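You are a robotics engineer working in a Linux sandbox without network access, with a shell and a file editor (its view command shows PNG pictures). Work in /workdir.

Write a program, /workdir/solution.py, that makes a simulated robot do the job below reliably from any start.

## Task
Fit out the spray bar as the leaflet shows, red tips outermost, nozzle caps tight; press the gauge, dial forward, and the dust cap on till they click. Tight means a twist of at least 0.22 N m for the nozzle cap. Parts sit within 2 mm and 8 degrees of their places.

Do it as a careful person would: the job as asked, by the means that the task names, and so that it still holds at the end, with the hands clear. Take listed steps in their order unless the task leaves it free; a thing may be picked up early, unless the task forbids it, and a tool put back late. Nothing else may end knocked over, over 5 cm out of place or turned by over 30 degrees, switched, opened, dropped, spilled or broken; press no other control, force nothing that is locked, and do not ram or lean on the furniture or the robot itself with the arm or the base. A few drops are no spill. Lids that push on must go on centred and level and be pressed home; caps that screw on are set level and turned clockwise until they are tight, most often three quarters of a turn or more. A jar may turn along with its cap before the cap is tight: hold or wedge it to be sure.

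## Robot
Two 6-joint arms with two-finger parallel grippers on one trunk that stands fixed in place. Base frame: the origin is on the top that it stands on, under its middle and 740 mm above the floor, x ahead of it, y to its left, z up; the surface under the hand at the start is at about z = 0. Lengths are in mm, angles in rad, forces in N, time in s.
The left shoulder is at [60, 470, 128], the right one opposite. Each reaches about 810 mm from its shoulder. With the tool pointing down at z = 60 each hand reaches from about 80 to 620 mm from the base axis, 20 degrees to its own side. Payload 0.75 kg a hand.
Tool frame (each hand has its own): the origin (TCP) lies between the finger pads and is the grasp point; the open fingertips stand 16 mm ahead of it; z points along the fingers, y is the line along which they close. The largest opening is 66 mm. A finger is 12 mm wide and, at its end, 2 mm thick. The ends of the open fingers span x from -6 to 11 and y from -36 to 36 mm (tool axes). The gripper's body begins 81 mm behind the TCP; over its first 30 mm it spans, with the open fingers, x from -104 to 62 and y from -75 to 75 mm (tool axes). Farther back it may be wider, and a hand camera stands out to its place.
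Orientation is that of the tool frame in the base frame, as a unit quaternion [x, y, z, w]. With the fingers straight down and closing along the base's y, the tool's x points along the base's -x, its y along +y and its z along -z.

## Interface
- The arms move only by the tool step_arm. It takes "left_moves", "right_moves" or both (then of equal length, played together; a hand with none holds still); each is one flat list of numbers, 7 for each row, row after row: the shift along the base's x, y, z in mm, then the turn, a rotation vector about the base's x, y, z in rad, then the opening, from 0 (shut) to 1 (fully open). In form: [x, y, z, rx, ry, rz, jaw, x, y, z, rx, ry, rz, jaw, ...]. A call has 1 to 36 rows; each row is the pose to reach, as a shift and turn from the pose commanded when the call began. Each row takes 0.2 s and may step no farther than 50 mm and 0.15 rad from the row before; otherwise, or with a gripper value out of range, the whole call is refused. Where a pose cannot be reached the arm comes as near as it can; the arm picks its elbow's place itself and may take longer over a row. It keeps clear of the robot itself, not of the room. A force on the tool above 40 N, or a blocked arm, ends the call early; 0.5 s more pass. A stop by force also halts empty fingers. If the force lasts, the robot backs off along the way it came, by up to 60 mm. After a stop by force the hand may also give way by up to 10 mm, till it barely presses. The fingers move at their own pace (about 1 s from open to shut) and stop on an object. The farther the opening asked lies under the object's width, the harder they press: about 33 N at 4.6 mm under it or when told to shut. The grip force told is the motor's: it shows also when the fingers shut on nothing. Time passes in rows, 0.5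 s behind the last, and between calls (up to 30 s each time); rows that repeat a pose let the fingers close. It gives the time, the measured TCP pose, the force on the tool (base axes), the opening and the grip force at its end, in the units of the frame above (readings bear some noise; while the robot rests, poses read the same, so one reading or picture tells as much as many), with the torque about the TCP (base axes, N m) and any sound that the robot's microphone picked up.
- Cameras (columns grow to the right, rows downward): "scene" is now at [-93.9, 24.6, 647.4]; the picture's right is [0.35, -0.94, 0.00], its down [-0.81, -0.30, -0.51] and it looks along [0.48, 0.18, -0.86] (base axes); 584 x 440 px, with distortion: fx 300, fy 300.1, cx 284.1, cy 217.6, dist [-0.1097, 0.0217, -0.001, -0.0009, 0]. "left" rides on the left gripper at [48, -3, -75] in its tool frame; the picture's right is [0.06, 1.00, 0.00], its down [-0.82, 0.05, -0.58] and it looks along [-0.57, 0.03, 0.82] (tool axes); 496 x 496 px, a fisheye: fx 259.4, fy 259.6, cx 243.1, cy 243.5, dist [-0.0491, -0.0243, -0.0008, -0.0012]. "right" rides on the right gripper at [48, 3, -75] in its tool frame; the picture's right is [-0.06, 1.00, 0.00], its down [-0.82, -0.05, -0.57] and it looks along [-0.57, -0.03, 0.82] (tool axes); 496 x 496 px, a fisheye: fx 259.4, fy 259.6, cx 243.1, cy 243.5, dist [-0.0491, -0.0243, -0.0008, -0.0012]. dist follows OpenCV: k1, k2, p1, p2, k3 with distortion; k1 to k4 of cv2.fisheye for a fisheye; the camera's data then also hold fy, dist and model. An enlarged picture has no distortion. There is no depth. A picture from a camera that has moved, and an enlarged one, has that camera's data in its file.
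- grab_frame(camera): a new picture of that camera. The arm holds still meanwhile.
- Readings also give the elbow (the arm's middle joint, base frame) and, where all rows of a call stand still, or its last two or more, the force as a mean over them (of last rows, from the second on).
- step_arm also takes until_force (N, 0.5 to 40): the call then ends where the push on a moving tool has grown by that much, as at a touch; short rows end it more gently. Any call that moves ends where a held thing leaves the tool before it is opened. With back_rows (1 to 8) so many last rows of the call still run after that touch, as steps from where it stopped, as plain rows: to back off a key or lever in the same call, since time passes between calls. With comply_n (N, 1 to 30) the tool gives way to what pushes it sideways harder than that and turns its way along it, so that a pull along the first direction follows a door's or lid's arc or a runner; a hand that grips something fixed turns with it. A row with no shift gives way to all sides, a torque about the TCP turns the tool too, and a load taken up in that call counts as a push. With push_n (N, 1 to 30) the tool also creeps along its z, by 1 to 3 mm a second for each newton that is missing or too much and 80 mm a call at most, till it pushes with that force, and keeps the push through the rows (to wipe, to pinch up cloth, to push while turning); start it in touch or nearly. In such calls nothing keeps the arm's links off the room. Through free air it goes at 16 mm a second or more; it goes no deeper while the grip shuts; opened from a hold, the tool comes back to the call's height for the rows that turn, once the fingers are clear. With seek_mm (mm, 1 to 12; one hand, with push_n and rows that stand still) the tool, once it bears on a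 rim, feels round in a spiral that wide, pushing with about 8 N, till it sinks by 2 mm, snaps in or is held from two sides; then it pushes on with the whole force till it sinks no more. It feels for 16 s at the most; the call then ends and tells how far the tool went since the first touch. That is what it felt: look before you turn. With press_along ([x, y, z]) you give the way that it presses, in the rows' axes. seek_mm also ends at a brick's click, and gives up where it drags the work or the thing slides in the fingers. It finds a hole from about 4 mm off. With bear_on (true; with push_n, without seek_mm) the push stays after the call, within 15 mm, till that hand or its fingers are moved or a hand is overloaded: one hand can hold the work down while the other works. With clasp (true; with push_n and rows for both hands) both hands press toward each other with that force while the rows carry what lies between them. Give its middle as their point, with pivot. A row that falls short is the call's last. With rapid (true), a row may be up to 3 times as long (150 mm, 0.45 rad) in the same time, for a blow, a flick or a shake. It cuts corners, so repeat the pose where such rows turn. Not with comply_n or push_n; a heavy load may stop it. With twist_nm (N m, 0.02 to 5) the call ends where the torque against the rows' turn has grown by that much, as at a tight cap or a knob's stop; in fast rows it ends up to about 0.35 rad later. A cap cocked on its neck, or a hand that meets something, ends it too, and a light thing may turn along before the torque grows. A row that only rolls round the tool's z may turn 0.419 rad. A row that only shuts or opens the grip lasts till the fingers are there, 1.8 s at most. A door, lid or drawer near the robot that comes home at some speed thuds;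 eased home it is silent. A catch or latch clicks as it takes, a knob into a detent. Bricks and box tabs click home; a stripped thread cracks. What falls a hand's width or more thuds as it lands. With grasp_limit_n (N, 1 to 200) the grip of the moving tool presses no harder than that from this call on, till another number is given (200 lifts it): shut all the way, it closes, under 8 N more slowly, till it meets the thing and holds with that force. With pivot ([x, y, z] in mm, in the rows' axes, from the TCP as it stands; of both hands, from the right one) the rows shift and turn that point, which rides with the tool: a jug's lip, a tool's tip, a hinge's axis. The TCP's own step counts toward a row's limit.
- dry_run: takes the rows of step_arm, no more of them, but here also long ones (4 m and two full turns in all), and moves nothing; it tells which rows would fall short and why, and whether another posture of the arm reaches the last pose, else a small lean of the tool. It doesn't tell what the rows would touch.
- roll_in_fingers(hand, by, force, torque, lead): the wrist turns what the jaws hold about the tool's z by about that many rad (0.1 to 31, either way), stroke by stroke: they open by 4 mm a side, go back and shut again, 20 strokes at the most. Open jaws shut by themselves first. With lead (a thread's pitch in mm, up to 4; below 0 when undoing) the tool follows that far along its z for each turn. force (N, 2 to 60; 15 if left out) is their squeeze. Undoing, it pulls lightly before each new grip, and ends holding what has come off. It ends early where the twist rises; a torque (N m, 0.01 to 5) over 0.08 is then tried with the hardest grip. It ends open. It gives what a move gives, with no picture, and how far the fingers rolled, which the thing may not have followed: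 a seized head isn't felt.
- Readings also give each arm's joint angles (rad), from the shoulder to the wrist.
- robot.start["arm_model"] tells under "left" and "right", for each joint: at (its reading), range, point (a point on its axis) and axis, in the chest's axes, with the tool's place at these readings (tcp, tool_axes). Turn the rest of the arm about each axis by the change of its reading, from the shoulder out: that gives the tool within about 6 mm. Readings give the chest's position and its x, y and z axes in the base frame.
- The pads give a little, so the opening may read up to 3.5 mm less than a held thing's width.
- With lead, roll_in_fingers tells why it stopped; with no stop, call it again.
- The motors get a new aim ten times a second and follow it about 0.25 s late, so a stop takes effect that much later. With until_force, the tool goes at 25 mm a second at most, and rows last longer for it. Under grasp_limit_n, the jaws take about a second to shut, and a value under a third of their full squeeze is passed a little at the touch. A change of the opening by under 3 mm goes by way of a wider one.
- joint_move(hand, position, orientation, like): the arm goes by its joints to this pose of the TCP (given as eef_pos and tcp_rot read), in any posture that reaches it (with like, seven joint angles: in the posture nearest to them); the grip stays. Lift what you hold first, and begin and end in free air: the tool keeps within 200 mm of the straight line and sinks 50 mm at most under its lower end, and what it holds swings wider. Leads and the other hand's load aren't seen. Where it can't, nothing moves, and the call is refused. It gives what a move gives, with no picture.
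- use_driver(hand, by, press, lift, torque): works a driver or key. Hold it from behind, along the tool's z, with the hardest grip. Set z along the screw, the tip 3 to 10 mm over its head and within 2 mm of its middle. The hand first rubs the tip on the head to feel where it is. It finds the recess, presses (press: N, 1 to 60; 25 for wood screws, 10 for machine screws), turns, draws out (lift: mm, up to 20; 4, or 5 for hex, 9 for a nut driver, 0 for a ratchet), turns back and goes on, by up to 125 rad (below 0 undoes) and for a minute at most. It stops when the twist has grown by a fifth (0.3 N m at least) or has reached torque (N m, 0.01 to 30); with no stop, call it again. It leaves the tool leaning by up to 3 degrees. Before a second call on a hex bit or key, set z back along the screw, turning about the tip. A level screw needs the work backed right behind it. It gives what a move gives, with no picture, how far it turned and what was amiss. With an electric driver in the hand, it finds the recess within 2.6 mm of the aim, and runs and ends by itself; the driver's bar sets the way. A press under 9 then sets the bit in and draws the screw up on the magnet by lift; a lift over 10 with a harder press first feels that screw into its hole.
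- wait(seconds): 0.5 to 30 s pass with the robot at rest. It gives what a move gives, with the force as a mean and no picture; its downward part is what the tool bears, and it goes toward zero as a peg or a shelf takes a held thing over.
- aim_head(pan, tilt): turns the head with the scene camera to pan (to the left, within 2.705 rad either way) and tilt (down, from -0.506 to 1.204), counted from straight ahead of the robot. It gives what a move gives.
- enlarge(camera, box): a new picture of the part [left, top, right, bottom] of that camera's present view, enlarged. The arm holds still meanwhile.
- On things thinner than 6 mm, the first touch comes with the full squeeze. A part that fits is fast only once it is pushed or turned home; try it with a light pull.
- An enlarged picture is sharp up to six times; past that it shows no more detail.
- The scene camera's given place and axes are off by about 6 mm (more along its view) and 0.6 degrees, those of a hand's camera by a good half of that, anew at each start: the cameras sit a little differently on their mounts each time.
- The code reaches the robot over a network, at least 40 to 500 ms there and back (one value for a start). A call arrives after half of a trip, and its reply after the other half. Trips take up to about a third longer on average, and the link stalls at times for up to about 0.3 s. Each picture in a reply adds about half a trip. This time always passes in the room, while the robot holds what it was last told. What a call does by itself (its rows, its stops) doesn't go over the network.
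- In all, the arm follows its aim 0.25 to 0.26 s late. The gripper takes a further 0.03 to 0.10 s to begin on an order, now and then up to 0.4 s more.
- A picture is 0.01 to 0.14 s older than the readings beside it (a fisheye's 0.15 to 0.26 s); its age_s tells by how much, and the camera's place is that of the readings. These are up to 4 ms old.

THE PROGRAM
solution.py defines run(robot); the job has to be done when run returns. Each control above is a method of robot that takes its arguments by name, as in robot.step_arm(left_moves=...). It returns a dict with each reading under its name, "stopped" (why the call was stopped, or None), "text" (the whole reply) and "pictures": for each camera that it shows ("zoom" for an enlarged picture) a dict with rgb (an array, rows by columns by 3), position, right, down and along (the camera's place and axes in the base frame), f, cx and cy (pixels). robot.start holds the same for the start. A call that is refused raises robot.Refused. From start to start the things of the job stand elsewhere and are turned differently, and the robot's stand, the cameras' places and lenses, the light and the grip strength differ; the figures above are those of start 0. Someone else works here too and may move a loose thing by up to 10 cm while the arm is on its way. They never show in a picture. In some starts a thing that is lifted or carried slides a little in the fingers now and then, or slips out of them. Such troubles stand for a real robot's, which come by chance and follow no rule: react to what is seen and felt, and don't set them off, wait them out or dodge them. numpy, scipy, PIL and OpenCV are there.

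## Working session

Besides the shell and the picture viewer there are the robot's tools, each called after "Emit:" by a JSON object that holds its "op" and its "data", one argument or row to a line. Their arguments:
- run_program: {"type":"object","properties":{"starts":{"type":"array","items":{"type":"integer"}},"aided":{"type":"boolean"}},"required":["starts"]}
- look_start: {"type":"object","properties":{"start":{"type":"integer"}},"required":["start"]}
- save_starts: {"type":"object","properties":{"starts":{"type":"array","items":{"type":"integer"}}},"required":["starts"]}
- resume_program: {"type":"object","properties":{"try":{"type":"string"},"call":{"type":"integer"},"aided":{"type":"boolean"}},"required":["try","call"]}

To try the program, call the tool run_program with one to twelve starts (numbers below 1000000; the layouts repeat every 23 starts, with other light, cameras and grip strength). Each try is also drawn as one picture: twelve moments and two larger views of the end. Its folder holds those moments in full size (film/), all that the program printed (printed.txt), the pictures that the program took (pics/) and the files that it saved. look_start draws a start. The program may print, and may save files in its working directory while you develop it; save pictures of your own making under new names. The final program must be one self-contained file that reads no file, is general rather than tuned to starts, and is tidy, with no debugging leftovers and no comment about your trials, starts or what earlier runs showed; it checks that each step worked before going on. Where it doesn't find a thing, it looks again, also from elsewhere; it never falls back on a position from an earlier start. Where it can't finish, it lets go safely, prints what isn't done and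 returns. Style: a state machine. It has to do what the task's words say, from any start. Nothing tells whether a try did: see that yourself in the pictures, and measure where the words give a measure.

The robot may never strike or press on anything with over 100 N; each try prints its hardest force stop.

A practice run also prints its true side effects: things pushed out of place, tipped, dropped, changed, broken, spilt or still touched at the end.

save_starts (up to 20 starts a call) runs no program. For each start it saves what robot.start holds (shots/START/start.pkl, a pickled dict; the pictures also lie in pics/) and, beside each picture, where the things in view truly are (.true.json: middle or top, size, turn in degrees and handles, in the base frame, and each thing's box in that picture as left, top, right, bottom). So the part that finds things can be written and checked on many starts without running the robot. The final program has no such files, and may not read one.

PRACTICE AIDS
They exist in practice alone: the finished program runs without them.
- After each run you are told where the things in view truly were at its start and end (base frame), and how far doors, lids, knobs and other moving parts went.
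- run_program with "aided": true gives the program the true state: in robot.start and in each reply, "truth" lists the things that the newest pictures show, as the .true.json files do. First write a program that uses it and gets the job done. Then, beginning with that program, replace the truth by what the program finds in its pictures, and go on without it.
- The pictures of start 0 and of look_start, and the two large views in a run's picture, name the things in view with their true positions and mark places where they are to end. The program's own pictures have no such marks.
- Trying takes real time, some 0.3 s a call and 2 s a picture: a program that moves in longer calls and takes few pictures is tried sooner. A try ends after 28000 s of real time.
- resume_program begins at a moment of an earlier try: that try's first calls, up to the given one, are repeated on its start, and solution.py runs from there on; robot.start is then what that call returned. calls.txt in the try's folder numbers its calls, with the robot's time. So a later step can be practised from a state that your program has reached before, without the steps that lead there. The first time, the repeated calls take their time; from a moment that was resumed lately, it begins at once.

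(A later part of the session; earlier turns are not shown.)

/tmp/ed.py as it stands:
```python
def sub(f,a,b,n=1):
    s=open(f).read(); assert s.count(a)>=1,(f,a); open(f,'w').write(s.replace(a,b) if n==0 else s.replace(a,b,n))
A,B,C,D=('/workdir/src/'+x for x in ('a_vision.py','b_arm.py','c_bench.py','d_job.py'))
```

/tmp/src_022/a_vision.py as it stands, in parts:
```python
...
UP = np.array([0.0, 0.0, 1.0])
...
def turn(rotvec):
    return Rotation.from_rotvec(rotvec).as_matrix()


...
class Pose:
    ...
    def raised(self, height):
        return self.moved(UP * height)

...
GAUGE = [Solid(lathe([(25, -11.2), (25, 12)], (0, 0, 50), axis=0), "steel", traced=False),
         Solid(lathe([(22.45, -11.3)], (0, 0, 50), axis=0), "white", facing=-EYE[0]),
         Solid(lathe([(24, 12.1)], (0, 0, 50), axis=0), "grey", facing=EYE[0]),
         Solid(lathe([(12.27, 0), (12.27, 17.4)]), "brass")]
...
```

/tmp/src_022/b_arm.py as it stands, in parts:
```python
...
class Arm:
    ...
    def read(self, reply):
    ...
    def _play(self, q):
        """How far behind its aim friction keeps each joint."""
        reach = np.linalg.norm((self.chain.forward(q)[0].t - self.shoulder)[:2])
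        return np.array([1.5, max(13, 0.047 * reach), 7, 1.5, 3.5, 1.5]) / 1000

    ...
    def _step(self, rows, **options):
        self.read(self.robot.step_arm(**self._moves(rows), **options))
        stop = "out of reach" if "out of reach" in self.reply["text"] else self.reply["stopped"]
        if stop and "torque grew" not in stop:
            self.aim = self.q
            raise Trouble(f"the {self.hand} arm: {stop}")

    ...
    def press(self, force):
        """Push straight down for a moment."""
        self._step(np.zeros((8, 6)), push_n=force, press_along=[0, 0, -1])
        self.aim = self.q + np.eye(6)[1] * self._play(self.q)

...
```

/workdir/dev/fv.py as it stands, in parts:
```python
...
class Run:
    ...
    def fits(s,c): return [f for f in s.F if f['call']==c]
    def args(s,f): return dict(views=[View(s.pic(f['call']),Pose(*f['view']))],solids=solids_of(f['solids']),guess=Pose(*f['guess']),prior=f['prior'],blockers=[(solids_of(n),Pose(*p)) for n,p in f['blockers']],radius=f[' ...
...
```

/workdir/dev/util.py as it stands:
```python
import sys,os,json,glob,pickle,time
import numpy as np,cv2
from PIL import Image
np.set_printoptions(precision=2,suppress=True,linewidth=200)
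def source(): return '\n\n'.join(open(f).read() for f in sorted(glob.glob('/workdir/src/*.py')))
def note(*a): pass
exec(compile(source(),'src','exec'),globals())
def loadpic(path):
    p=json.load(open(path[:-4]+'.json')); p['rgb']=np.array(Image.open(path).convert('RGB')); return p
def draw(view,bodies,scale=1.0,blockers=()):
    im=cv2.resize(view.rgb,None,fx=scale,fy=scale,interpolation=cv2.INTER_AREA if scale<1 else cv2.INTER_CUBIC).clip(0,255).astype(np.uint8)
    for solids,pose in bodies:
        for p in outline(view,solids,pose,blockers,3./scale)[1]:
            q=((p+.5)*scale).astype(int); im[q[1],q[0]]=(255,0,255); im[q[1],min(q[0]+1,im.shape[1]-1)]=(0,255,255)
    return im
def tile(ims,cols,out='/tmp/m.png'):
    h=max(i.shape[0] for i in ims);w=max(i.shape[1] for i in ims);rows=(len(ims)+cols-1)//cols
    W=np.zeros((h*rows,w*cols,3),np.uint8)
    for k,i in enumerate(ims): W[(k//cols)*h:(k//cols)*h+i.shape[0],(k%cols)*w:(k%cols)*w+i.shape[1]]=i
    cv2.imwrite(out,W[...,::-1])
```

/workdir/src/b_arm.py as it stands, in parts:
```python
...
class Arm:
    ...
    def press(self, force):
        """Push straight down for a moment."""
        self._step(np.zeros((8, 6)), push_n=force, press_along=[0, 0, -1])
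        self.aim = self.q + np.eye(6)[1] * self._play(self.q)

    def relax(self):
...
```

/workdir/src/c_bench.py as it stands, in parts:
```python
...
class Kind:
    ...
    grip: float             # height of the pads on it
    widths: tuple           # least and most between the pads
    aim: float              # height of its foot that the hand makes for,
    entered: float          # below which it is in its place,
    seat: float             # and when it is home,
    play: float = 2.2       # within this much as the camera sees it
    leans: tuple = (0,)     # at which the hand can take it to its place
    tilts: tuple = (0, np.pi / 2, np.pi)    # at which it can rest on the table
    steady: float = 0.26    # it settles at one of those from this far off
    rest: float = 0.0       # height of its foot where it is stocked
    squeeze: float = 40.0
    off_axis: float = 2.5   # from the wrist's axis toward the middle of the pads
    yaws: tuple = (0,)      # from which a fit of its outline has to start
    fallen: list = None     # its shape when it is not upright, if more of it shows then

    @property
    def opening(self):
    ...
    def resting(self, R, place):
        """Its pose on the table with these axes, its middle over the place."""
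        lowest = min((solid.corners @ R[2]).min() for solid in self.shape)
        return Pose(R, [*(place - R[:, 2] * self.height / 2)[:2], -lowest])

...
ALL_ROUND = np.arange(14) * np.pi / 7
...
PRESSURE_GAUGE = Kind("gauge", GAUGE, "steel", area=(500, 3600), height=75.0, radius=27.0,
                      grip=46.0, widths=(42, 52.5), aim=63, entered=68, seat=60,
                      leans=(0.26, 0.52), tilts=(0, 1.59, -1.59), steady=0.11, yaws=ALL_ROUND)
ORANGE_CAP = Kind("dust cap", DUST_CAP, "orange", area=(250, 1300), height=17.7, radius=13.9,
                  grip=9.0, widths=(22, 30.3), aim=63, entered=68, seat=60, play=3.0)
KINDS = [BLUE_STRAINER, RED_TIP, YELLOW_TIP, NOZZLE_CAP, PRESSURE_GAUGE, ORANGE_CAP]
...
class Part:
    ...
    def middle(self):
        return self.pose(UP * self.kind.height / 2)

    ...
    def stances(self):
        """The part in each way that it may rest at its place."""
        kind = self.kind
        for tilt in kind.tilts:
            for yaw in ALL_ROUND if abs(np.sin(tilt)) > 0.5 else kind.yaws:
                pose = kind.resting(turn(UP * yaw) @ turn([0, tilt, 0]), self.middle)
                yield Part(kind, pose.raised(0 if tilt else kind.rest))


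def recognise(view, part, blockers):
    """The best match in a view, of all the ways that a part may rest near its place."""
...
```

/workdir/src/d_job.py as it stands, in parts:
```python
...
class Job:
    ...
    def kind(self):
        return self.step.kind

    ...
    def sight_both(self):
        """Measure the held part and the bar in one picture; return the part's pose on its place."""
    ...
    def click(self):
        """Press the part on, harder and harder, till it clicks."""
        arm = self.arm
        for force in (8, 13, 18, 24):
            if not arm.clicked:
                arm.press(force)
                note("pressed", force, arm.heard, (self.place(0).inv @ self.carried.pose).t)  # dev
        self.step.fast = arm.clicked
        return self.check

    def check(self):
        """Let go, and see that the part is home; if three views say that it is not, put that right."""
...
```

```bash
cd /workdir && python3 dev/sum.py runs/022_start{24,26,31} | cut -c6-190
```

```text
022_start24
  21 stra l m18 l0.0 y-75 z6(0.99) z6(0.88) miss0.6 o17.9 h1.5,33.0 |0.9@82.7 |0.2@61.9 CHK 0.6@2.2 l0(0.79)
  63 red  l m21 l0.0 y-15 z-0(1.00) z1(0.88) miss1.1 o12.0 h1.8,24.6 |0.2@83.3 |0.6@74.5 CHK 1.0@1.5 l1(0.75)
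  99 stra l m18 l0.0 y-75 z6(0.99) z6(0.90) miss1.3 o17.9 h0.7,30.8 |0.3@83.0 |0.9@62.9 CHK 0.6@2.5 l0(0.78)
 138 yell l m21 l0.0 y-75 z-1(1.00) z2(0.97) miss-1.8 o12.0 h1.8,26.8 |1.1@83.5 |0.6@83.7 |0.7@73.1 CHK 0.7@0.8 l1(0.81)
 184 stra l m18 l0.0 y-75 z6(0.99) z6(0.91) miss-1.3 o17.9 h3.3,35.6 |0.6@81.5 |0.2@58.6 CHK 0.4@1.5 l1(0.77)
 223 yell l m21 l0.0 y-0 z-1(1.00) z1(0.95) miss1.6 o11.6 h2.4,24.2 |0.5@84.5 |2.5@73.1 RETRY |1.0@85.0 |0.7@80.6 |0.6@73.1 CHK 0.5@0.6 l1(0.52)
 272 stra l m18 l0.0 y-75 z6(0.99) z6(0.89) miss1.1 o17.9 h1.2,32.7 |0.3@83.1 |1.3@61.2 CHK 0.6@2.0 l0(0.76)
 314 red  l m15 l0.0 y-0 z-1(1.00) z0(0.94) miss0.1 o11.6 h2.5,24.8 |0.2@83.4 |0.5@74.0 CHK 1.2@2.8 l1(0.80)
 368 nozz r m14 l0.0 y60 z2(0.92) z2(0.81) miss-1.4 o34.0 FERRY h-0.1,22.1 down1/1
 405 nozz l m22 l0.0 y-75 z0(0.94) z1(0.83) miss-0.7 o34.0 h1.1,20.8 |0.3@82.7 |0.1@69.5 s19.2 t0.25 t0.41 CHK 0.5@-0.1 l1(0.87)
 529 nozz r m14 l0.0 y15 z1(0.94) z3(0.81) miss-1.1 o33.1 FERRY h0.4,22.0 down0/0
 569 nozz l m22 l0.0 y-75 z-0(0.96) z1(0.84) miss-0.4 o32.7 h-0.3,21.1 |0.2@82.4 |0.1@69.4 s19.1 t0.20 t0.14 t0.21 t0.23 t0.33 t0.43 CHK 0.9@-0.7 l3(0.90)
 690 nozz r m14 l0.0 y45 z2(0.92) z3(0.82) miss-1.6 o32.7 FERRY h1.1,22.8 down1/1
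 725 nozz l m22 l0.0 y-75 z-0(0.95) z0(0.85) miss-1.0 o33.2 h0.7,20.2 |0.7@81.7 |0.2@69.5 s19.2 t0.20 t0.33 t0.36 CHK 0.9@-1.0 l4(0.93)
 849 nozz r m10 l0.0 y150 z2(0.77) z2(0.71) miss-0.8 o32.7 FERRY h0.1,23.3 down0/0
 890 nozz l m22 l0.0 y-75 z0(0.95) z1(0.86) miss0.2 o32.9 h-1.4,20.1 |0.2@80.0 |0.2@69.5 s19.1 t0.10 t0.23 t0.28 t0.35 CHK 0.9@-0.4 l2(0.88)
1018 gaug l m22 l0.3 y-0 z-0(0.84) z-0(0.94) miss-0.5 o48.8 h15.7,57.8 |0.6@82.4 |0.5@63.1 p8snap CHK 0.2@-0.3 l0(0.87)
1058 dust l m14 l0.0 y-0 z1(1.00) z0(1.00) miss0.6 o26.8 FERRY h2.6,20.3 down0/0
1090 dust r m22 l0.0 y90 z1(0.95) z1(0.00) !!it is not where it seemed to be
1109 dust r m22 l0.0 y90 z1(0.98) z1(0.99) miss0.1 o27.0 h3.4,22.0 |1.4@81.3 |0.3@85.0 |1.0@61.2 p8snap CHK 0.6@1.2 l1(1.00)
022_start26
  19 stra l m18 l0.0 y-60 z7(1.00) z7(0.90) miss1.3 o17.9 h3.0,32.8 |0.3@82.5 |0.9@61.8 CHK 0.5@1.0 l0(0.80)
  48 red  l m22 l0.0 y-90 z1(1.00) z2(0.91) miss1.1 o12.0 h2.2,24.6 |0.6@82.8 |0.9@75.1 CHK 1.0@2.5 l1(0.76)
  81 stra l m18 l0.0 y-60 z6(0.96) z6(0.86) miss0.1 o17.9 h2.7,33.8 |0.5@82.3 |0.9@61.6 CHK 0.5@2.7 l0(0.70)
 113 yell r m14 l0.0 y75 z-0(1.00) z2(0.98) miss1.0 o11.6 FERRY h1.6,26.7 down-2/0
 142 yell l m22 l0.0 y-75 z-1(1.00) z1(0.98) miss0.4 o11.8 h1.8,24.2 |1.0@83.4 |0.5@74.2 CHK 0.8@2.0 l1(0.84)
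 179 stra l m18 l0.0 y-60 z6(0.97) z6(0.90) miss1.6 o17.9 h1.6,31.6 |0.6@82.8 |0.3@62.3 CHK 0.6@1.1 l0(0.81)
 212 yell l m10 l0.0 y45 z-1(1.00) z1(0.96) miss0.0 o11.8 h1.0,25.1 |0.3@83.4 |2.5@72.7 RETRY |1.7@84.9 |0.9@84.2 |1.1@74.0 CHK 0.7@2.4 l2(0.78)
 266 stra l m16 l0.0 y-0 z6(0.92) z6(0.86) miss0.2 o17.9 h2.3,33.8 |0.9@82.5 |0.9@60.3 CHK 0.5@1.1 l1(0.86)
 297 red  l m22 l0.0 y-75 z-0(1.00) z0(0.91) miss0.1 o12.0 h3.3,25.0 |0.5@82.3 |0.8@75.5 CHK 1.1@2.5 l2(0.83)
 330 nozz r m14 l0.0 y45 z1(0.93) z1(0.00) !!it is not where it seemed to be
 346 nozz r m14 l0.0 y45 z1(0.94) z2(0.85) miss0.2 o34.0 FERRY h0.4,20.9 down1/0
 379 nozz l m22 l0.0 y-75 z-0(0.98) z0(0.81) miss0.4 o33.8 h0.7,21.0 |0.2@81.3 |0.0@69.4 s19.1 t0.24 t0.32 t0.31 CHK 0.5@-0.3 l1(0.87)
 491 nozz r m14 l0.0 y45 z1(0.92) z2(0.85) miss1.3 o32.7 FERRY h-1.4,18.5 down1/1
 518 nozz l m22 l0.0 y-75 z1(0.96) z2(0.81) miss-0.5 o33.6 h0.4,21.1 |1.8@81.6 |0.3@82.3 |0.0@69.3 s19.0 t0.20 t0.28 t0.34 CHK 0.1@-0.1 l1(0.83)
 633 nozz r m14 l0.0 y60 z1(0.92) z2(0.82) miss-0.0 o33.4 FERRY h-0.8,20.4 down1/1
 664 nozz l m22 l0.0 y-75 z2(0.96) z2(0.84) miss-0.1 o32.9 h1.0,20.3 |0.9@82.9 |0.0@69.2 s19.2 t0.15 t0.27 t0.26 t0.32 t0.36 CHK 0.5@-0.4 l2(0.82)
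 777 nozz r m10 l0.0 y150 z2(0.81) z2(0.78) miss-0.1 o33.4 FERRY h-3.0,21.0 down1/1
 817 nozz l m22 l0.0 y-75 z2(0.96) z2(0.81) miss1.3 o32.3 h0.1,18.9 |0.9@81.2 |0.2@69.3 s19.1 t0.15 t-0.02 t0.22 t0.27 t0.28 t0.29 t0.36 CHK 0.3@-0.3 l1(0.76)
 929 gaug l m22 l0.3 y-0 z-1(0.97) z-3(0.98) miss-0.2 o48.8 h16.9,57.4 |0.9@82.4 |0.6@64.2 p8snap CHK 0.1@-0.2 l0(0.90)
 966 dust l m14 l0.0 y-0 z-1(1.00) z-1(1.00) miss0.7 o26.4 FERRY h1.5,20.6 down2/1
 998 dust r m22 l0.0 y75 z2(0.99) z2(1.00) miss1.1 o26.2 h3.3,21.4 |0.4@83.1 |0.3@63.9 p8snap CHK 0.4@0.8 l1(0.97)
022_start31
  21 stra l m18 l0.0 y-60 z7(1.00) z7(0.88) miss-0.2 o17.9 h2.0,34.8 |1.3@82.5 |0.8@82.8 |0.5@59.6 CHK 0.7@3.1 l0(0.87)
  57 red  l m22 l0.0 y-75 z-0(1.00) z1(0.85) miss-0.3 o12.0 h3.5,26.9 |0.6@82.0 |0.1@72.9 CHK 0.8@1.3 l0(0.53)
  92 stra l m18 l0.0 y-45 z5(0.97) z6(0.91) miss-0.3 o17.9 h2.8,35.0 |0.2@83.1 |0.8@60.8 CHK 0.8@1.2 l0(0.87)
 128 yell l m22 l0.0 y-75 z-1(1.00) z-1(0.00) !!it is not where it seemed to be
 146 yell l m22 l0.0 y-75 z-1(1.00) z1(0.99) miss-0.7 o11.8 h2.4,27.5 |0.9@82.4 |0.8@73.0 CHK 0.7@3.2 l2(0.94)
 183 stra l m18 l0.0 y-30 z5(0.97) z7(0.88) miss1.1 o17.9 h2.1,33.4 |0.6@79.9 |0.6@61.0 CHK 0.6@2.9 l0(0.81)
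 220 yell l m17 l0.0 y180 z-2(0.69) z-4(0.77) miss0.4 o11.8 h3.9,23.4 |2.0@86.0 |0.8@82.6 |0.8@73.2 CHK 0.6@1.9 l2(0.63)
 269 stra l m18 l0.0 y-15 z6(0.90) z6(0.90) miss0.5 o17.9 h2.2,34.5 |0.3@80.2 |0.5@60.0 CHK 0.7@2.9 l0(0.79)
 306 red  l m22 l0.0 y-60 z-1(1.00) z0(0.94) miss-1.3 o11.8 h3.5,27.0 |0.5@84.2 |0.2@73.3 CHK 0.9@1.9 l1(0.69)
 344 nozz r m14 l0.0 y75 z1(0.88) z2(0.80) miss-0.2 o34.2 FERRY h0.2,20.6 down1/0
 381 nozz l m22 l0.0 y-75 z-1(0.94) z0(0.83) miss-1.1 o33.8 h0.8,21.8 |0.7@80.0 |0.0@69.3 s19.3 t0.18 t0.24 t0.18 t0.35 t0.40 CHK 0.3@0.5 l1(0.88)
 505 nozz r m14 l0.0 y45 z2(0.97) z2(0.82) miss0.4 o33.8 FERRY h0.2,21.5 down2/0
 543 nozz l m22 l0.0 y-75 z-1(0.94) z0(0.82) miss-0.4 o34.0 h1.2,20.7 |0.6@82.5 |0.1@69.2 s19.1 t0.23 t0.45 CHK 0.6@-0.5 l1(0.86)
 662 nozz r m14 l0.0 y60 z1(0.93) z2(0.78) miss-0.1 o34.2 FERRY h0.7,20.9 down1/1
 696 nozz l m22 l0.0 y-75 z-1(1.00) z-0(0.80) miss1.2 o33.2 h0.3,19.2 |0.3@80.5 |0.3@69.0 s19.3 t0.23 t0.23 t0.33 t0.35 CHK 0.8@-0.5 l2(0.94)
 817 nozz r m9 l0.0 y105 z1(0.87) z2(0.77) miss-0.6 o33.8 FERRY h0.8,20.8 down1/1
 853 nozz l m22 l0.0 y-60 z-1(0.97) z0(0.80) miss-0.1 o34.4 h0.3,20.5 |0.4@82.2 |0.2@69.2 s19.2 t0.29 t0.32 CHK 0.8@-0.6 l2(0.93)
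 974 gaug l m22 l0.3 y-0 z1(0.86) z0(0.94) miss0.4 o49.0 h14.9,57.0 |0.3@82.9 |1.1@63.0 p8snap CHK 0.5@0.1 l0(0.88)
1011 dust l m14 l0.0 y-0 z1(1.00) z0(1.00) miss0.1 o26.6 FERRY h1.9,20.1 down0/0
1044 dust r m22 l0.0 y90 z2(0.99) z1(1.00) miss0.8 o27.2 h2.8,21.6 |2.0@83.5 |0.6@81.7 |0.9@62.2 p8snap CHK 0.6@1.0 l1(0.97)
```

```bash
cd /workdir && python3 dev/sum.py runs/022_start{32,37,39} | cut -c6-190
```

```text
022_start32
  23 stra l m18 l0.0 y-75 z4(0.90) z5(0.88) miss0.1 o17.8 h3.0,33.9 |0.9@82.2 |0.6@60.4 CHK 0.6@2.3 l0(0.72)
  66 red  l m22 l0.0 y-75 z-1(1.00) z-0(0.94) miss1.0 o12.0 h4.0,26.5 |0.4@81.7 |0.1@73.6 CHK 0.9@0.8 l1(0.56)
 107 stra l m18 l0.0 y-75 z5(0.96) z5(0.94) miss1.2 o17.8 h2.9,33.1 |0.9@81.5 |0.1@60.3 CHK 0.4@1.7 l0(0.77)
 152 yell l m14 l0.0 y45 z-2(0.98) z-0(0.97) miss1.6 o12.0 h2.3,25.9 |3.0@79.2 |0.7@80.8 |0.5@73.4 CHK 0.5@0.8 l1(0.71)
 200 stra l m18 l0.0 y-75 z5(0.97) z5(0.94) miss1.7 o17.8 h0.7,30.8 |0.5@82.8 |1.2@62.8 CHK 0.5@2.2 l1(0.78)
 240 yell r m14 l0.0 y75 z0(1.00) z2(0.99) miss1.5 o12.0 FERRY h2.7,24.9 down0/1
 278 yell l m22 l0.0 y-75 z-2(1.00) z1(0.97) miss-0.3 o11.8 h2.7,26.4 |0.3@84.8 |0.7@73.0 CHK 0.7@0.2 l0(0.85)
 327 stra l m18 l0.0 y-75 z5(0.97) z6(0.94) miss0.7 o17.8 h1.8,31.8 |0.4@80.0 |1.1@62.6 CHK 0.7@-0.3 l0(0.81)
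 366 red  l m22 l0.0 y-75 z-0(1.00) z-0(0.96) miss1.2 o11.6 h2.5,23.9 |0.4@80.5 |0.6@73.9 CHK 1.2@2.4 l1(0.80)
 410 nozz l m22 l0.0 y-60 z-0(0.95) z-0(0.80) miss0.2 o33.2 h-0.2,20.2 |0.2@82.7 |0.1@69.5 s19.1 t0.30 t0.40 CHK 0.2@-0.1 l1(0.92)
 547 nozz r m14 l0.0 y45 z-0(0.95) z1(0.85) miss0.9 o32.6 FERRY h-0.6,19.6 down1/1
 587 nozz l m22 l0.0 y-75 z-0(0.95) z0(0.84) miss-0.4 o32.8 h0.4,21.7 |0.2@82.4 |0.1@69.6 s19.1 t0.19 t0.21 t0.28 t0.34 CHK 0.5@-0.6 l2(0.84)
 722 nozz r m14 l0.0 y45 z-0(0.94) z1(0.82) miss-0.3 o33.2 FERRY h1.7,21.0 down1/1
 762 nozz l m22 l0.0 y-75 z-0(0.95) z-0(0.80) miss-0.7 o32.8 h1.1,21.3 |1.2@84.1 |1.9@83.2 |0.2@83.2 |0.1@69.6 s19.1 t0.29 t0.34 CHK 0.1@0.0 l2(0.91)
 897 nozz r m9 l0.0 y15 z1(0.94) z2(0.79) miss1.4 o33.4 FERRY h-1.1,19.2 down0/0
 934 nozz l m22 l0.0 y-60 z-0(0.95) z1(0.83) miss0.9 o32.8 h-0.5,21.1 |0.6@83.7 |0.4@70.5 s19.2 t0.18 t0.29 t0.33 CHK 0.7@-0.1 l2(0.85)
1074 gaug l m22 l0.3 y-0 z-0(0.82) z-0(0.96) miss1.3 o48.8 h13.3,56.4 |0.6@84.2 |0.4@62.6 p8[-0. p13[-0. p18[-0. p24[ CHK 0.2@-0.3 l0(0.79)
1122 dust l m7 l-0.3 y75 z1(1.00) z1(0.99) miss0.6 o26.8 FERRY h-0.7,21.6 down-1/0
1165 dust r m22 l0.0 y75 z1(0.99) z2(1.00) miss0.5 o26.4 h3.0,21.8 |1.2@81.6 |0.8@82.4 |1.1@63.9 p8snap CHK 0.7@0.8 l1(0.96)
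022_start37
  22 stra l m18 l0.0 y-60 z7(0.97) z7(0.88) miss0.6 o17.9 h4.0,34.9 |0.9@80.5 |0.8@59.8 CHK 0.5@2.0 l0(0.78)
  59 red  l m22 l0.0 y-75 z-0(1.00) z0(0.96) miss0.3 o11.8 h3.6,25.1 |0.4@84.7 |0.8@75.3 CHK 1.1@3.4 l2(0.86)
  95 stra l m18 l0.0 y-75 z6(0.97) z6(0.87) miss-0.9 o17.9 h3.4,35.0 |0.5@82.0 |0.4@62.5 CHK 0.9@0.6 l0(0.75)
 136 yell l m21 l0.0 y-30 z-1(1.00) z0(0.97) miss0.4 o11.9 h4.3,25.5 |0.3@83.8 |2.1@74.6 CHK 0.9@2.6 l2(0.94)
 178 stra l m18 l0.0 y-75 z6(0.97) z6(0.86) miss0.9 o17.9 h2.4,33.5 |0.0@85.4 |1.4@61.9 CHK 0.4@2.4 l0(0.81)
 220 yell r m14 l0.0 y75 z-0(1.00) z2(0.97) miss0.0 o11.8 FERRY h3.4,27.0 down1/1
 254 yell l m22 l0.0 y-75 z-1(1.00) z1(0.97) miss1.8 o11.9 h4.2,25.0 |0.7@82.2 |1.8@73.8 CHK 1.0@1.8 l2(0.90)
 294 stra l m18 l0.0 y-75 z5(0.97) z6(0.86) miss1.5 o17.9 h2.2,32.4 |0.4@82.2 |0.8@61.8 CHK 0.6@1.4 l0(0.88)
 332 red  l m22 l0.0 y-75 z-1(1.00) z1(0.96) miss0.1 o11.9 h4.1,25.8 |0.3@84.1 |0.4@74.6 CHK 0.9@1.5 l1(0.56)
 372 nozz l m22 l0.0 y-90 z-0(0.94) z0(0.83) miss0.1 o32.3 h-0.9,19.6 |0.3@83.4 |0.2@69.2 s19.2 t0.22 t0.25 t0.31 t0.41 CHK 0.0@0.1 l1(0.91)
 498 nozz r m14 l0.0 y60 z0(0.93) z1(0.88) miss0.9 o33.3 FERRY h-0.4,19.0 down2/1
 534 nozz l m22 l0.0 y-75 z-0(0.94) z0(0.86) miss0.3 o32.7 h0.7,20.4 |0.7@81.9 |0.1@69.2 s19.1 t0.26 t0.35 CHK 0.0@0.2 l0(0.84)
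 661 nozz r m14 l0.0 y30 z-0(0.93) z1(0.80) miss0.2 o33.9 FERRY h0.4,20.1 down2/1
 698 nozz l m22 l0.0 y-75 z-0(0.96) z0(0.83) miss-1.4 o32.6 h0.6,21.9 |0.6@82.8 |0.1@69.3 s19.0 t0.21 t0.29 t0.25 t0.08 t0.12 t0.20 t0.34 CHK 0.0@0.4 l0(0.84)
 820 nozz r m11 l0.0 y60 z0(0.94) z1(0.82) miss-0.3 o32.8 FERRY h0.7,20.3 down2/1
 857 nozz l m22 l0.0 y-75 z-0(0.95) z1(0.85) miss0.7 o32.5 h-1.5,19.1 |0.3@80.1 |0.3@69.0 s19.1 t0.20 t0.30 t0.34 CHK 0.0@0.2 l1(0.86)
 980 gaug l m22 l0.3 y-0 z1(0.91) z1(0.98) miss1.5 o49.0 h14.2,56.4 |0.8@81.5 |0.8@62.4 p8snap CHK 0.4@-0.1 l0(0.87)
1015 dust l m7 l0.0 y-165 z1(1.00) z0(1.00) miss0.5 o26.9 FERRY h1.9,22.0 down-0/0
1056 dust r m22 l0.0 y75 z2(1.00) z2(1.00) miss0.1 o26.9 h1.9,20.8 |0.9@80.4 |0.8@61.8 p8snap CHK 0.4@0.6 l0(0.94)
022_start39
  25 stra l m18 l0.0 y-75 z6(0.99) z7(0.94) miss1.0 o17.9 h1.8,33.2 |0.8@82.4 |1.1@61.4 CHK 0.3@1.9 l0(0.72)
  66 red  l m22 l0.0 y-75 z-1(1.00) z-0(0.94) miss1.2 o12.0 h2.9,24.0 |0.7@85.6 |0.8@75.5 CHK 1.0@2.3 l1(0.80)
 113 stra l m18 l0.0 y-60 z6(1.00) z6(0.94) miss1.0 o17.9 h2.3,32.8 |0.9@82.6 |1.1@61.6 CHK 0.7@2.8 l0(0.83)
 154 yell l m21 l0.0 y-0 z-1(1.00) z1(0.94) miss0.4 o11.7 h1.8,24.4 |0.6@84.6 |0.9@73.0 CHK 0.7@2.7 l2(0.83)
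 195 stra l m18 l0.0 y-75 z5(0.99) z6(0.95) miss-0.5 o17.9 h3.0,34.6 |0.7@83.0 |1.1@61.8 CHK 0.7@2.9 l0(0.84)
 242 yell r m14 l0.0 y60 z1(1.00) z3(0.90) miss0.7 o12.0 FERRY h1.7,25.7 down-0/1
 282 yell l m22 l0.0 y-75 z-1(1.00) z0(0.95) miss-1.4 o11.7 h1.5,25.3 |0.5@82.6 |0.8@73.1 CHK 0.9@2.8 l2(0.84)
 327 stra l m18 l0.0 y-60 z6(0.97) z6(0.94) miss0.9 o17.9 h2.0,32.1 |1.0@86.2 |0.2@61.8 CHK 0.3@0.8 l0(0.74)
 370 red  l m22 l0.0 y-75 z-0(1.00) z0(0.97) miss0.5 o11.7 h4.5,26.6 |0.7@82.7 |0.9@74.8 CHK 1.0@2.3 l1(0.77)
 416 nozz r m14 l0.0 y45 z1(0.93) z1(0.85) miss1.1 o33.3 FERRY h0.2,18.9 down2/2
 466 nozz l m22 l0.0 y-75 z-0(0.93) z1(0.88) miss0.7 o34.3 h-0.0,19.9 |0.5@83.1 |0.0@69.4 s19.2 t0.27 t0.42 CHK 0.7@-0.4 l2(0.96)
 600 nozz r m14 l0.0 y45 z1(0.96) z1(0.88) miss-0.1 o32.8 FERRY h0.7,20.5 down4/1
 643 nozz l m22 l0.0 y-45 z0(0.96) z0(0.85) miss-0.9 o34.3 h1.0,20.6 |0.2@83.7 |0.2@69.5 s19.0 t0.24 t0.29 t0.43 CHK 0.6@-0.7 l1(0.87)
 776 nozz r m14 l0.0 y60 z2(0.94) z2(0.84) miss1.5 o33.3 FERRY h-0.3,18.9 down3/1
 819 nozz l m22 l0.0 y-75 z0(0.94) z0(0.84) miss1.4 o33.8 h-1.2,18.8 |0.8@84.5 |0.0@69.4 s19.0 t0.26 t0.38 CHK 0.8@-0.6 l2(0.85)
 960 nozz l m11 l0.0 y180 z0(0.84) z1(0.70) miss-1.1 o33.3 h-0.4,21.2 |0.6@81.6 |0.1@69.5 s19.1 t0.24 t0.32 t0.36 CHK 1.0@-0.5 l2(0.87)
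1112 gaug l m22 l0.3 y-0 z1(0.88) z-0(0.96) miss-1.3 o48.9 h15.5,58.6 |1.1@82.5 |0.7@64.2 p8snap CHK 0.2@-0.2 l0(0.84)
1160 dust l m14 l0.0 y-0 z2(1.00) z1(1.00) miss-0.1 o26.8 FERRY h2.8,21.1 down-1/0
1200 dust r m22 l0.0 y75 z5(1.00) z5(1.00) miss0.9 o26.0 h1.6,20.6 |0.8@80.2 |0.7@64.1 p8snap CHK 0.4@0.7 l0(0.97)
```

```bash
cd /workdir/dev && grep -n "gauge" ../runs/022_start32/dev.txt | tail -8 | cut -c1-100; grep "pressed" ../runs/022_start32/dev.txt; python3 - <<'P'
from fv import *
import re
for s in (32,24,39):
    R=Run('022_start%d'%s)
    print(s,[(c,n,r['heard']) for c,(n,k,r) in enumerate(R.L) if isinstance(r,dict) and 'heard' in r])
R=Run('022_start32')
for c,(n,k,r) in enumerate(R.L):
    if isinstance(r,dict) and 1095<r.get('clock',0)<1116:
        t=[x['centre']+[x['tilt']] for x in r.get('truth',[]) if 'gauge' in x['name']]
        print(c,n,r['clock'],k.get('push_n'),r.get('left_eef_pos'),r.get('left_wrist_force'),t,re.findall(r'heard[^\n]*',r['text']))
P
```

```text
487:580  1074 STATE choose gauge
488:581  1074 STATE inspect gauge
492:584  1079 STATE grasp gauge
496:591  1094 STATE offer gauge
500:593  1096 STATE insert gauge
507:597  1102 STATE click gauge
512:601  1112 STATE check gauge
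515:606  1119 STATE withdraw gauge
598  1105 pressed 8  [-0.72  0.24 61.6 ]
599  1107 pressed 13  [-0.71  0.23 61.51]
600  1110 pressed 18  [-0.29 -0.14 61.05]
601  1112 pressed 24  [ 0.42 -0.43 60.18]
656  1204 pressed 8 snap [-0.41  0.17 60.17]
32 [(656, 'step_arm', 'snap')]
24 [(634, 'step_arm', 'snap'), (701, 'step_arm', 'snap')]
39 [(606, 'step_arm', 'snap'), (657, 'step_arm', 'snap')]
592 step_arm 1096.2 None [298.2, 327.1, 174.1] [-6.5, 7.4, -7.3] [[302.0, 327.0, 153.0, 0]] []
594 step_arm 1098.8 None [296.0, 326.3, 141.5] [-0.4, -0.8, 5.8] [[300.0, 326.0, 120.0, 0]] []
596 step_arm 1101.5 None [297.2, 326.4, 119.3] [-1.6, -1.4, 10.5] [[301.0, 326.0, 98.0, 0]] []
598 step_arm 1104.6 8 [296.7, 327.0, 118.3] [-4.6, 1.1, 18.5] [[300.0, 326.0, 98.0, 0]] []
599 step_arm 1107.1 13 [296.7, 327.0, 118.2] [-6.2, 0.4, 17.6] [[300.0, 326.0, 98.0, 0]] []
600 step_arm 1109.6 18 [296.9, 326.8, 117.7] [-8.4, 2.5, 25.7] [[300.0, 326.0, 98.0, 0]] []
601 step_arm 1112.1 24 [297.4, 326.7, 116.8] [-11.2, 4.6, 30.5] [[300.0, 326.0, 98.0, 0]] []
602 step_arm 1113.4 None [297.5, 326.8, 116.4] [-5.7, -0.1, 22.6] [[300.0, 326.0, 98.0, 0]] []
603 step_arm 1115.5 None [297.5, 326.8, 116.6] [-2.8, -0.7, -1.1] [[300.0, 326.0, 98.0, 0]] []
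```

```bash
cd /workdir/dev && python3 - <<'P'
from fv import *
import re
R=Run('022_start32')
print([ (c,R.L[c][0],list(R.L[c][2].keys())[:6]) for c in (597,)]); print(R.L[597][2]['text'][:300]); print([x for x in R.L[597][2].get('truth',[]) if 'gauge' in x['name']])
print(R.L[596][2]['text'][-330:])
for d in sorted(glob.glob('../runs/01[58]*')+glob.glob('../runs/02[02]*')):
    R=Run(d)
    for c,(n,k,r) in enumerate(R.L):
        if n=='step_arm' and k.get('push_n')==8:
            h='left' if 'left_moves' in k else 'right'; nm='gauge' if R.L[c][2][h+'_opening']>40 else 'dust'
            T=lambda c:[x['centre'][2] for x in R.L[c][2].get('truth',[]) if nm in x['name']]
            print(d[8:],nm,'before',T(c-2),R.L[c-2][2][h+'_wrist_force'][2],'after',T(c),r[h+'_wrist_force'][2],r.get('heard'))
P
```

```text
[(597, 'enlarge', ['stopped', 'text', '0.45 times; it has an f, cx and cy of its own', 'truth', 'pictures'])]
0.45 times; it has an f, cx and cy of its own
[{'name': 'pressure gauge', 'centre': [300.0, 326.0, 98.0], 'size': [50.0, 25.0, 75.0], 'yaw': -91.0, 'tilt': 0, 'foot_top_z': [60.0, 135.0]}]
ening: 52.0
right_grip_force: 0.0
right_joint angles: [0.22, -0.475, 0.0, 1.726, -0.017, 1.864, 0.278]
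right_elbow: [-21.9, -488.1, 422.0]
left joints allow a turn about the tool's z of: [3.665, -2.269]
chest position: [0.1, 0.1, 128.0]
chest axes: [[1.0, 0.0, 0.0], [0.0, 1.0, 0.0], [0.0, 0.0, 1.0]]
head pan, tilt: [0.15, 0.949]
015_start0 gauge before [101.0] 6.8 after [98.0] 14.4 snap
015_start0 dust before [74.0] 4.8 after [69.0] 9.6 snap
018_start15 gauge before [99.0] 6.4 after [98.0] 13.6 snap
018_start15 dust before [75.0] 6.5 after [69.0] 7.2 snap
018_start6 gauge before [101.0] 6.5 after [98.0] 13.9 snap
018_start6 dust before [71.0] 6.4 after [69.0] 10.0 snap
020_start10 gauge before [100.0] 6.7 after [98.0] 18.0 snap
020_start10 dust before [72.0] 6.0 after [69.0] 10.5 snap
022_start24 gauge before [100.0] 6.0 after [98.0] 20.4 snap
022_start24 dust before [70.0] 9.7 after [69.0] 12.9 snap
022_start26 gauge before [101.0] 6.7 after [98.0] 13.8 snap
022_start26 dust before [73.0] 3.9 after [69.0] 9.4 snap
022_start31 gauge before [100.0] 7.3 after [98.0] 25.8 snap
022_start31 dust before [71.0] 5.4 after [69.0] 12.4 snap
022_start32 gauge before [98.0] 10.5 after [98.0] 18.5 None
022_start32 dust before [73.0] 4.6 after [69.0] 10.8 snap
022_start37 gauge before [99.0] 7.7 after [98.0] 11.8 snap
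022_start37 dust before [71.0] 3.4 after [69.0] 14.3 snap
022_start39 gauge before [102.0] 6.3 after [98.0] 8.9 snap
022_start39 dust before [73.0] 5.6 after [69.0] 10.3 snap
```

```bash
cd /workdir && python3 - <<'P'
exec(open('/tmp/ed.py').read())
sub(B,'''        """Push straight down for a moment."""
        self._step(np.zeros((8, 6)), push_n=force, press_along=[0, 0, -1])
        self.aim = self.q + np.eye(6)[1] * self._play(self.q)
''','''        """Push straight down for a moment; a force below 0 pulls."""
        way = 1 if force > 0 else -1
        self._step(np.zeros((8, 6)), push_n=abs(force), press_along=[0, 0, -way])
        self.aim = self.q + way * np.eye(6)[1] * self._play(self.q)
''')
sub(D,'''        """Press the part on, harder and harder, till it clicks."""''','''        """Press the part on, harder and harder, till it clicks; without a click, try it with a light pull."""''')
sub(D,'''        self.step.fast = arm.clicked
        return self.check
''','''        if not arm.clicked:
            arm.press(-4)
            if self.sight_both().t[2] > self.kind.seat + 3:
                return self.insert
        self.step.fast = True
        return self.check
''')
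sub(C,'widths=(42, 52.5), aim=63','widths=(42, 52.5), aim=65')
sub(C,'widths=(22, 30.3), aim=63','widths=(22, 30.3), aim=64')
P
cd dev; python3 fv.py 021_start4 61 80 61n 80n; python3 - <<'P'
from fv import *
R=Run('021_start4')
for c in (61,80): print([(x['centre'],x['tilt'],x['yaw']) for x in R.L[c][2]['truth'] if 'blue' in x['name']])
P
C=4 python3 fv.py 021_start4 61 61n 80 80n
```

```text
[([48.0, 268.0, 16.0], 0, -70.0), ([82.0, 174.0, 16.0], 0, -70.0), ([99.0, 127.0, 16.0], 0, -70.0)]
[([48.0, 268.0, 16.0], 0, -70.0), ([82.0, 174.0, 16.0], 0, -70.0), ([99.0, 127.0, 16.0], 0, -70.0)]
```

View /tmp/m.png

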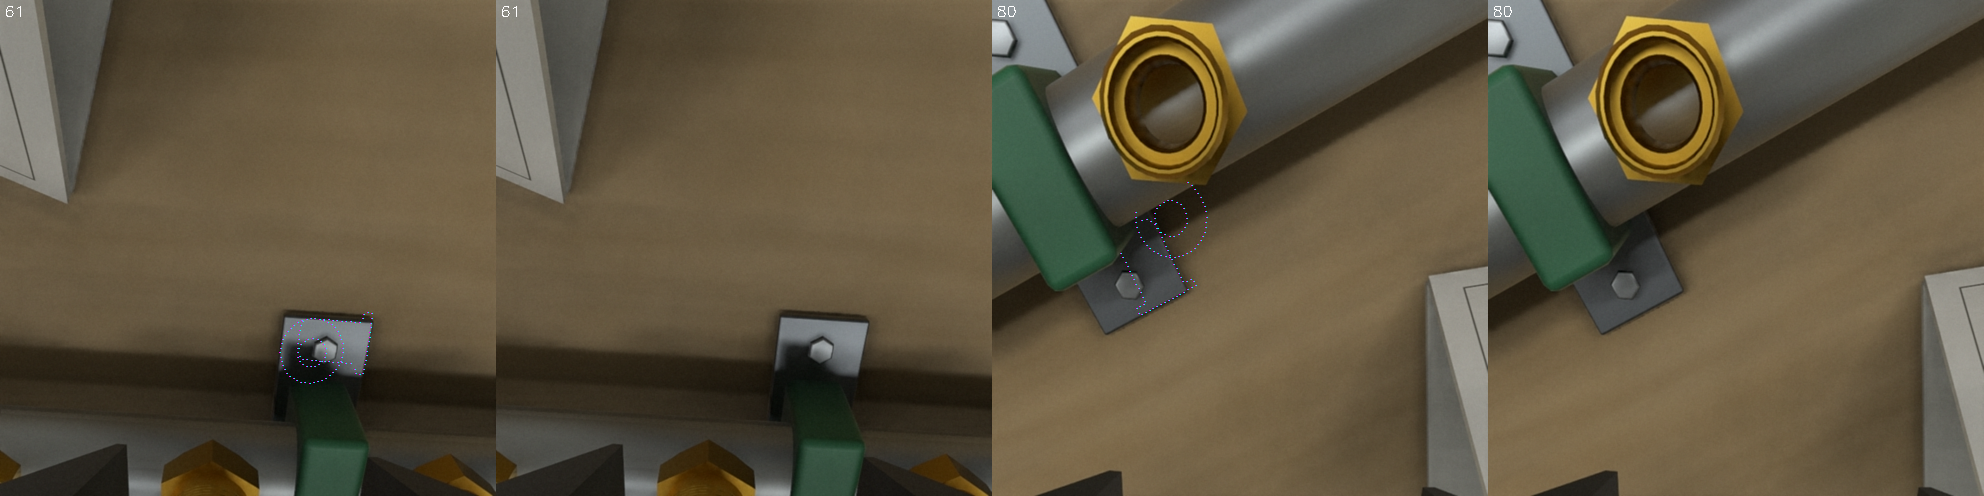

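```bash
cd /workdir && python3 - <<'P'
exec(open('/tmp/ed.py').read())
sub(C,'''    steady: float = 0.26 ''','''    rolls: tuple = ()       # about its x, at which it can rest on its rim
    steady: float = 0.26 ''')
sub(C,'''tilts=(0, 1.59, -1.59), steady=0.11, yaws=ALL_ROUND)''','''tilts=(0, 1.59, -1.59), rolls=np.linspace(1.95, 4.33, 7),
                      steady=0.11, yaws=ALL_ROUND)''')
sub(C,'''        for tilt in kind.tilts:
            for yaw in ALL_ROUND if abs(np.sin(tilt)) > 0.5 else kind.yaws:
                pose = kind.resting(turn(UP * yaw) @ turn([0, tilt, 0]), self.middle)
                yield Part(kind, pose.raised(0 if tilt else kind.rest))''','''        for roll, tilt in [(0, tilt) for tilt in kind.tilts] + [(roll, 0) for roll in kind.rolls]:
            for yaw in ALL_ROUND if abs(np.sin(tilt)) > 0.5 else kind.yaws:
                pose = kind.resting(turn(UP * yaw) @ turn([roll, tilt, 0]), self.middle)
                yield Part(kind, pose.raised(0 if tilt else kind.rest))''')
P
cd dev; cat > an33.py <<'P'
from fv import *
import ast,re
# re-run recognise on recorded first looks at the gauge
ims=[]
for d in sys.argv[1:]:
    R=Run(d); seen=set()
    for c in sorted({f['call'] for f in R.F if f['solids']=='gauge'}):
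        fs=R.fits(c)
        if len(fs)<20: continue
        T=[x for x in R.L[c][2].get('truth',[]) if 'gauge' in x['name']]
        if not T or tuple(T[0]['centre']) in seen: continue
        seen.add(tuple(T[0]['centre']))
        a=R.args(fs[0]); t=time.time(); m=recognise(a['views'][0],Part(PRESSURE_GAUGE,a['guess']),a['blockers']); p=Part(PRESSURE_GAUGE,m.pose)
        print(d,c,T[0]['centre'],T[0]['tilt'],'->',p.middle.round(),'%.0f share %.2f %d  %.1fs'%(np.degrees(m.pose.lean),m.share,m.count,time.time()-t))
        ims.append(draw(a['views'][0],[(GAUGE,m.pose)],.7))
tile(ims,5)
P
python3 an33.py 021_start13 021_start12 020_start10 022_start24 022_start32 022_start37
```

```text
021_start13 92 [357.0, 330.0, 38.0] 0 -> [355. 333.  38.] 0 share 0.83 73  4.2s
021_start13 111 [406.0, 581.0, 37.0] 169 -> [408. 587.  36.] 179 share 0.68 75  4.7s
021_start12 106 [294.0, 425.0, 38.0] 0 -> [299. 426.  38.] 0 share 0.93 88  4.1s
021_start12 127 [289.0, 396.0, 12.0] 91 -> [294. 399.  13.] 91 share 0.98 105  4.0s
020_start10 370 [268.0, 474.0, 38.0] 0 -> [265. 472.  38.] 1 share 0.85 74  4.0s
020_start10 390 [146.0, -64.0, 12.0] 91 -> [154. -72.   9.] 92 share 0.94 116  3.7s
020_start10 420 [195.0, 54.0, 12.0] 91 -> [200.  47.  12.] 91 share 0.98 106  3.9s
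020_start10 450 [196.0, 59.0, 38.0] 0 -> [201.  53.  38.] 1 share 0.82 70  3.9s
020_start10 477 [219.0, 139.0, 12.0] 91 -> [222. 133.  13.] 91 share 1.00 105  4.7s
020_start10 504 [194.0, 54.0, 38.0] 0 -> [198.  48.  38.] 1 share 0.84 71  4.1s
022_start24 615 [426.0, 363.0, 38.0] 0 -> [421. 369.  37.] 0 share 0.84 76  4.5s
022_start32 583 [331.0, 485.0, 38.0] 0 -> [329. 485.  37.] 1 share 0.82 74  5.7s
022_start37 565 [249.0, 368.0, 38.0] 0 -> [255. 368.  38.] 0 share 0.91 86  6.5s
```

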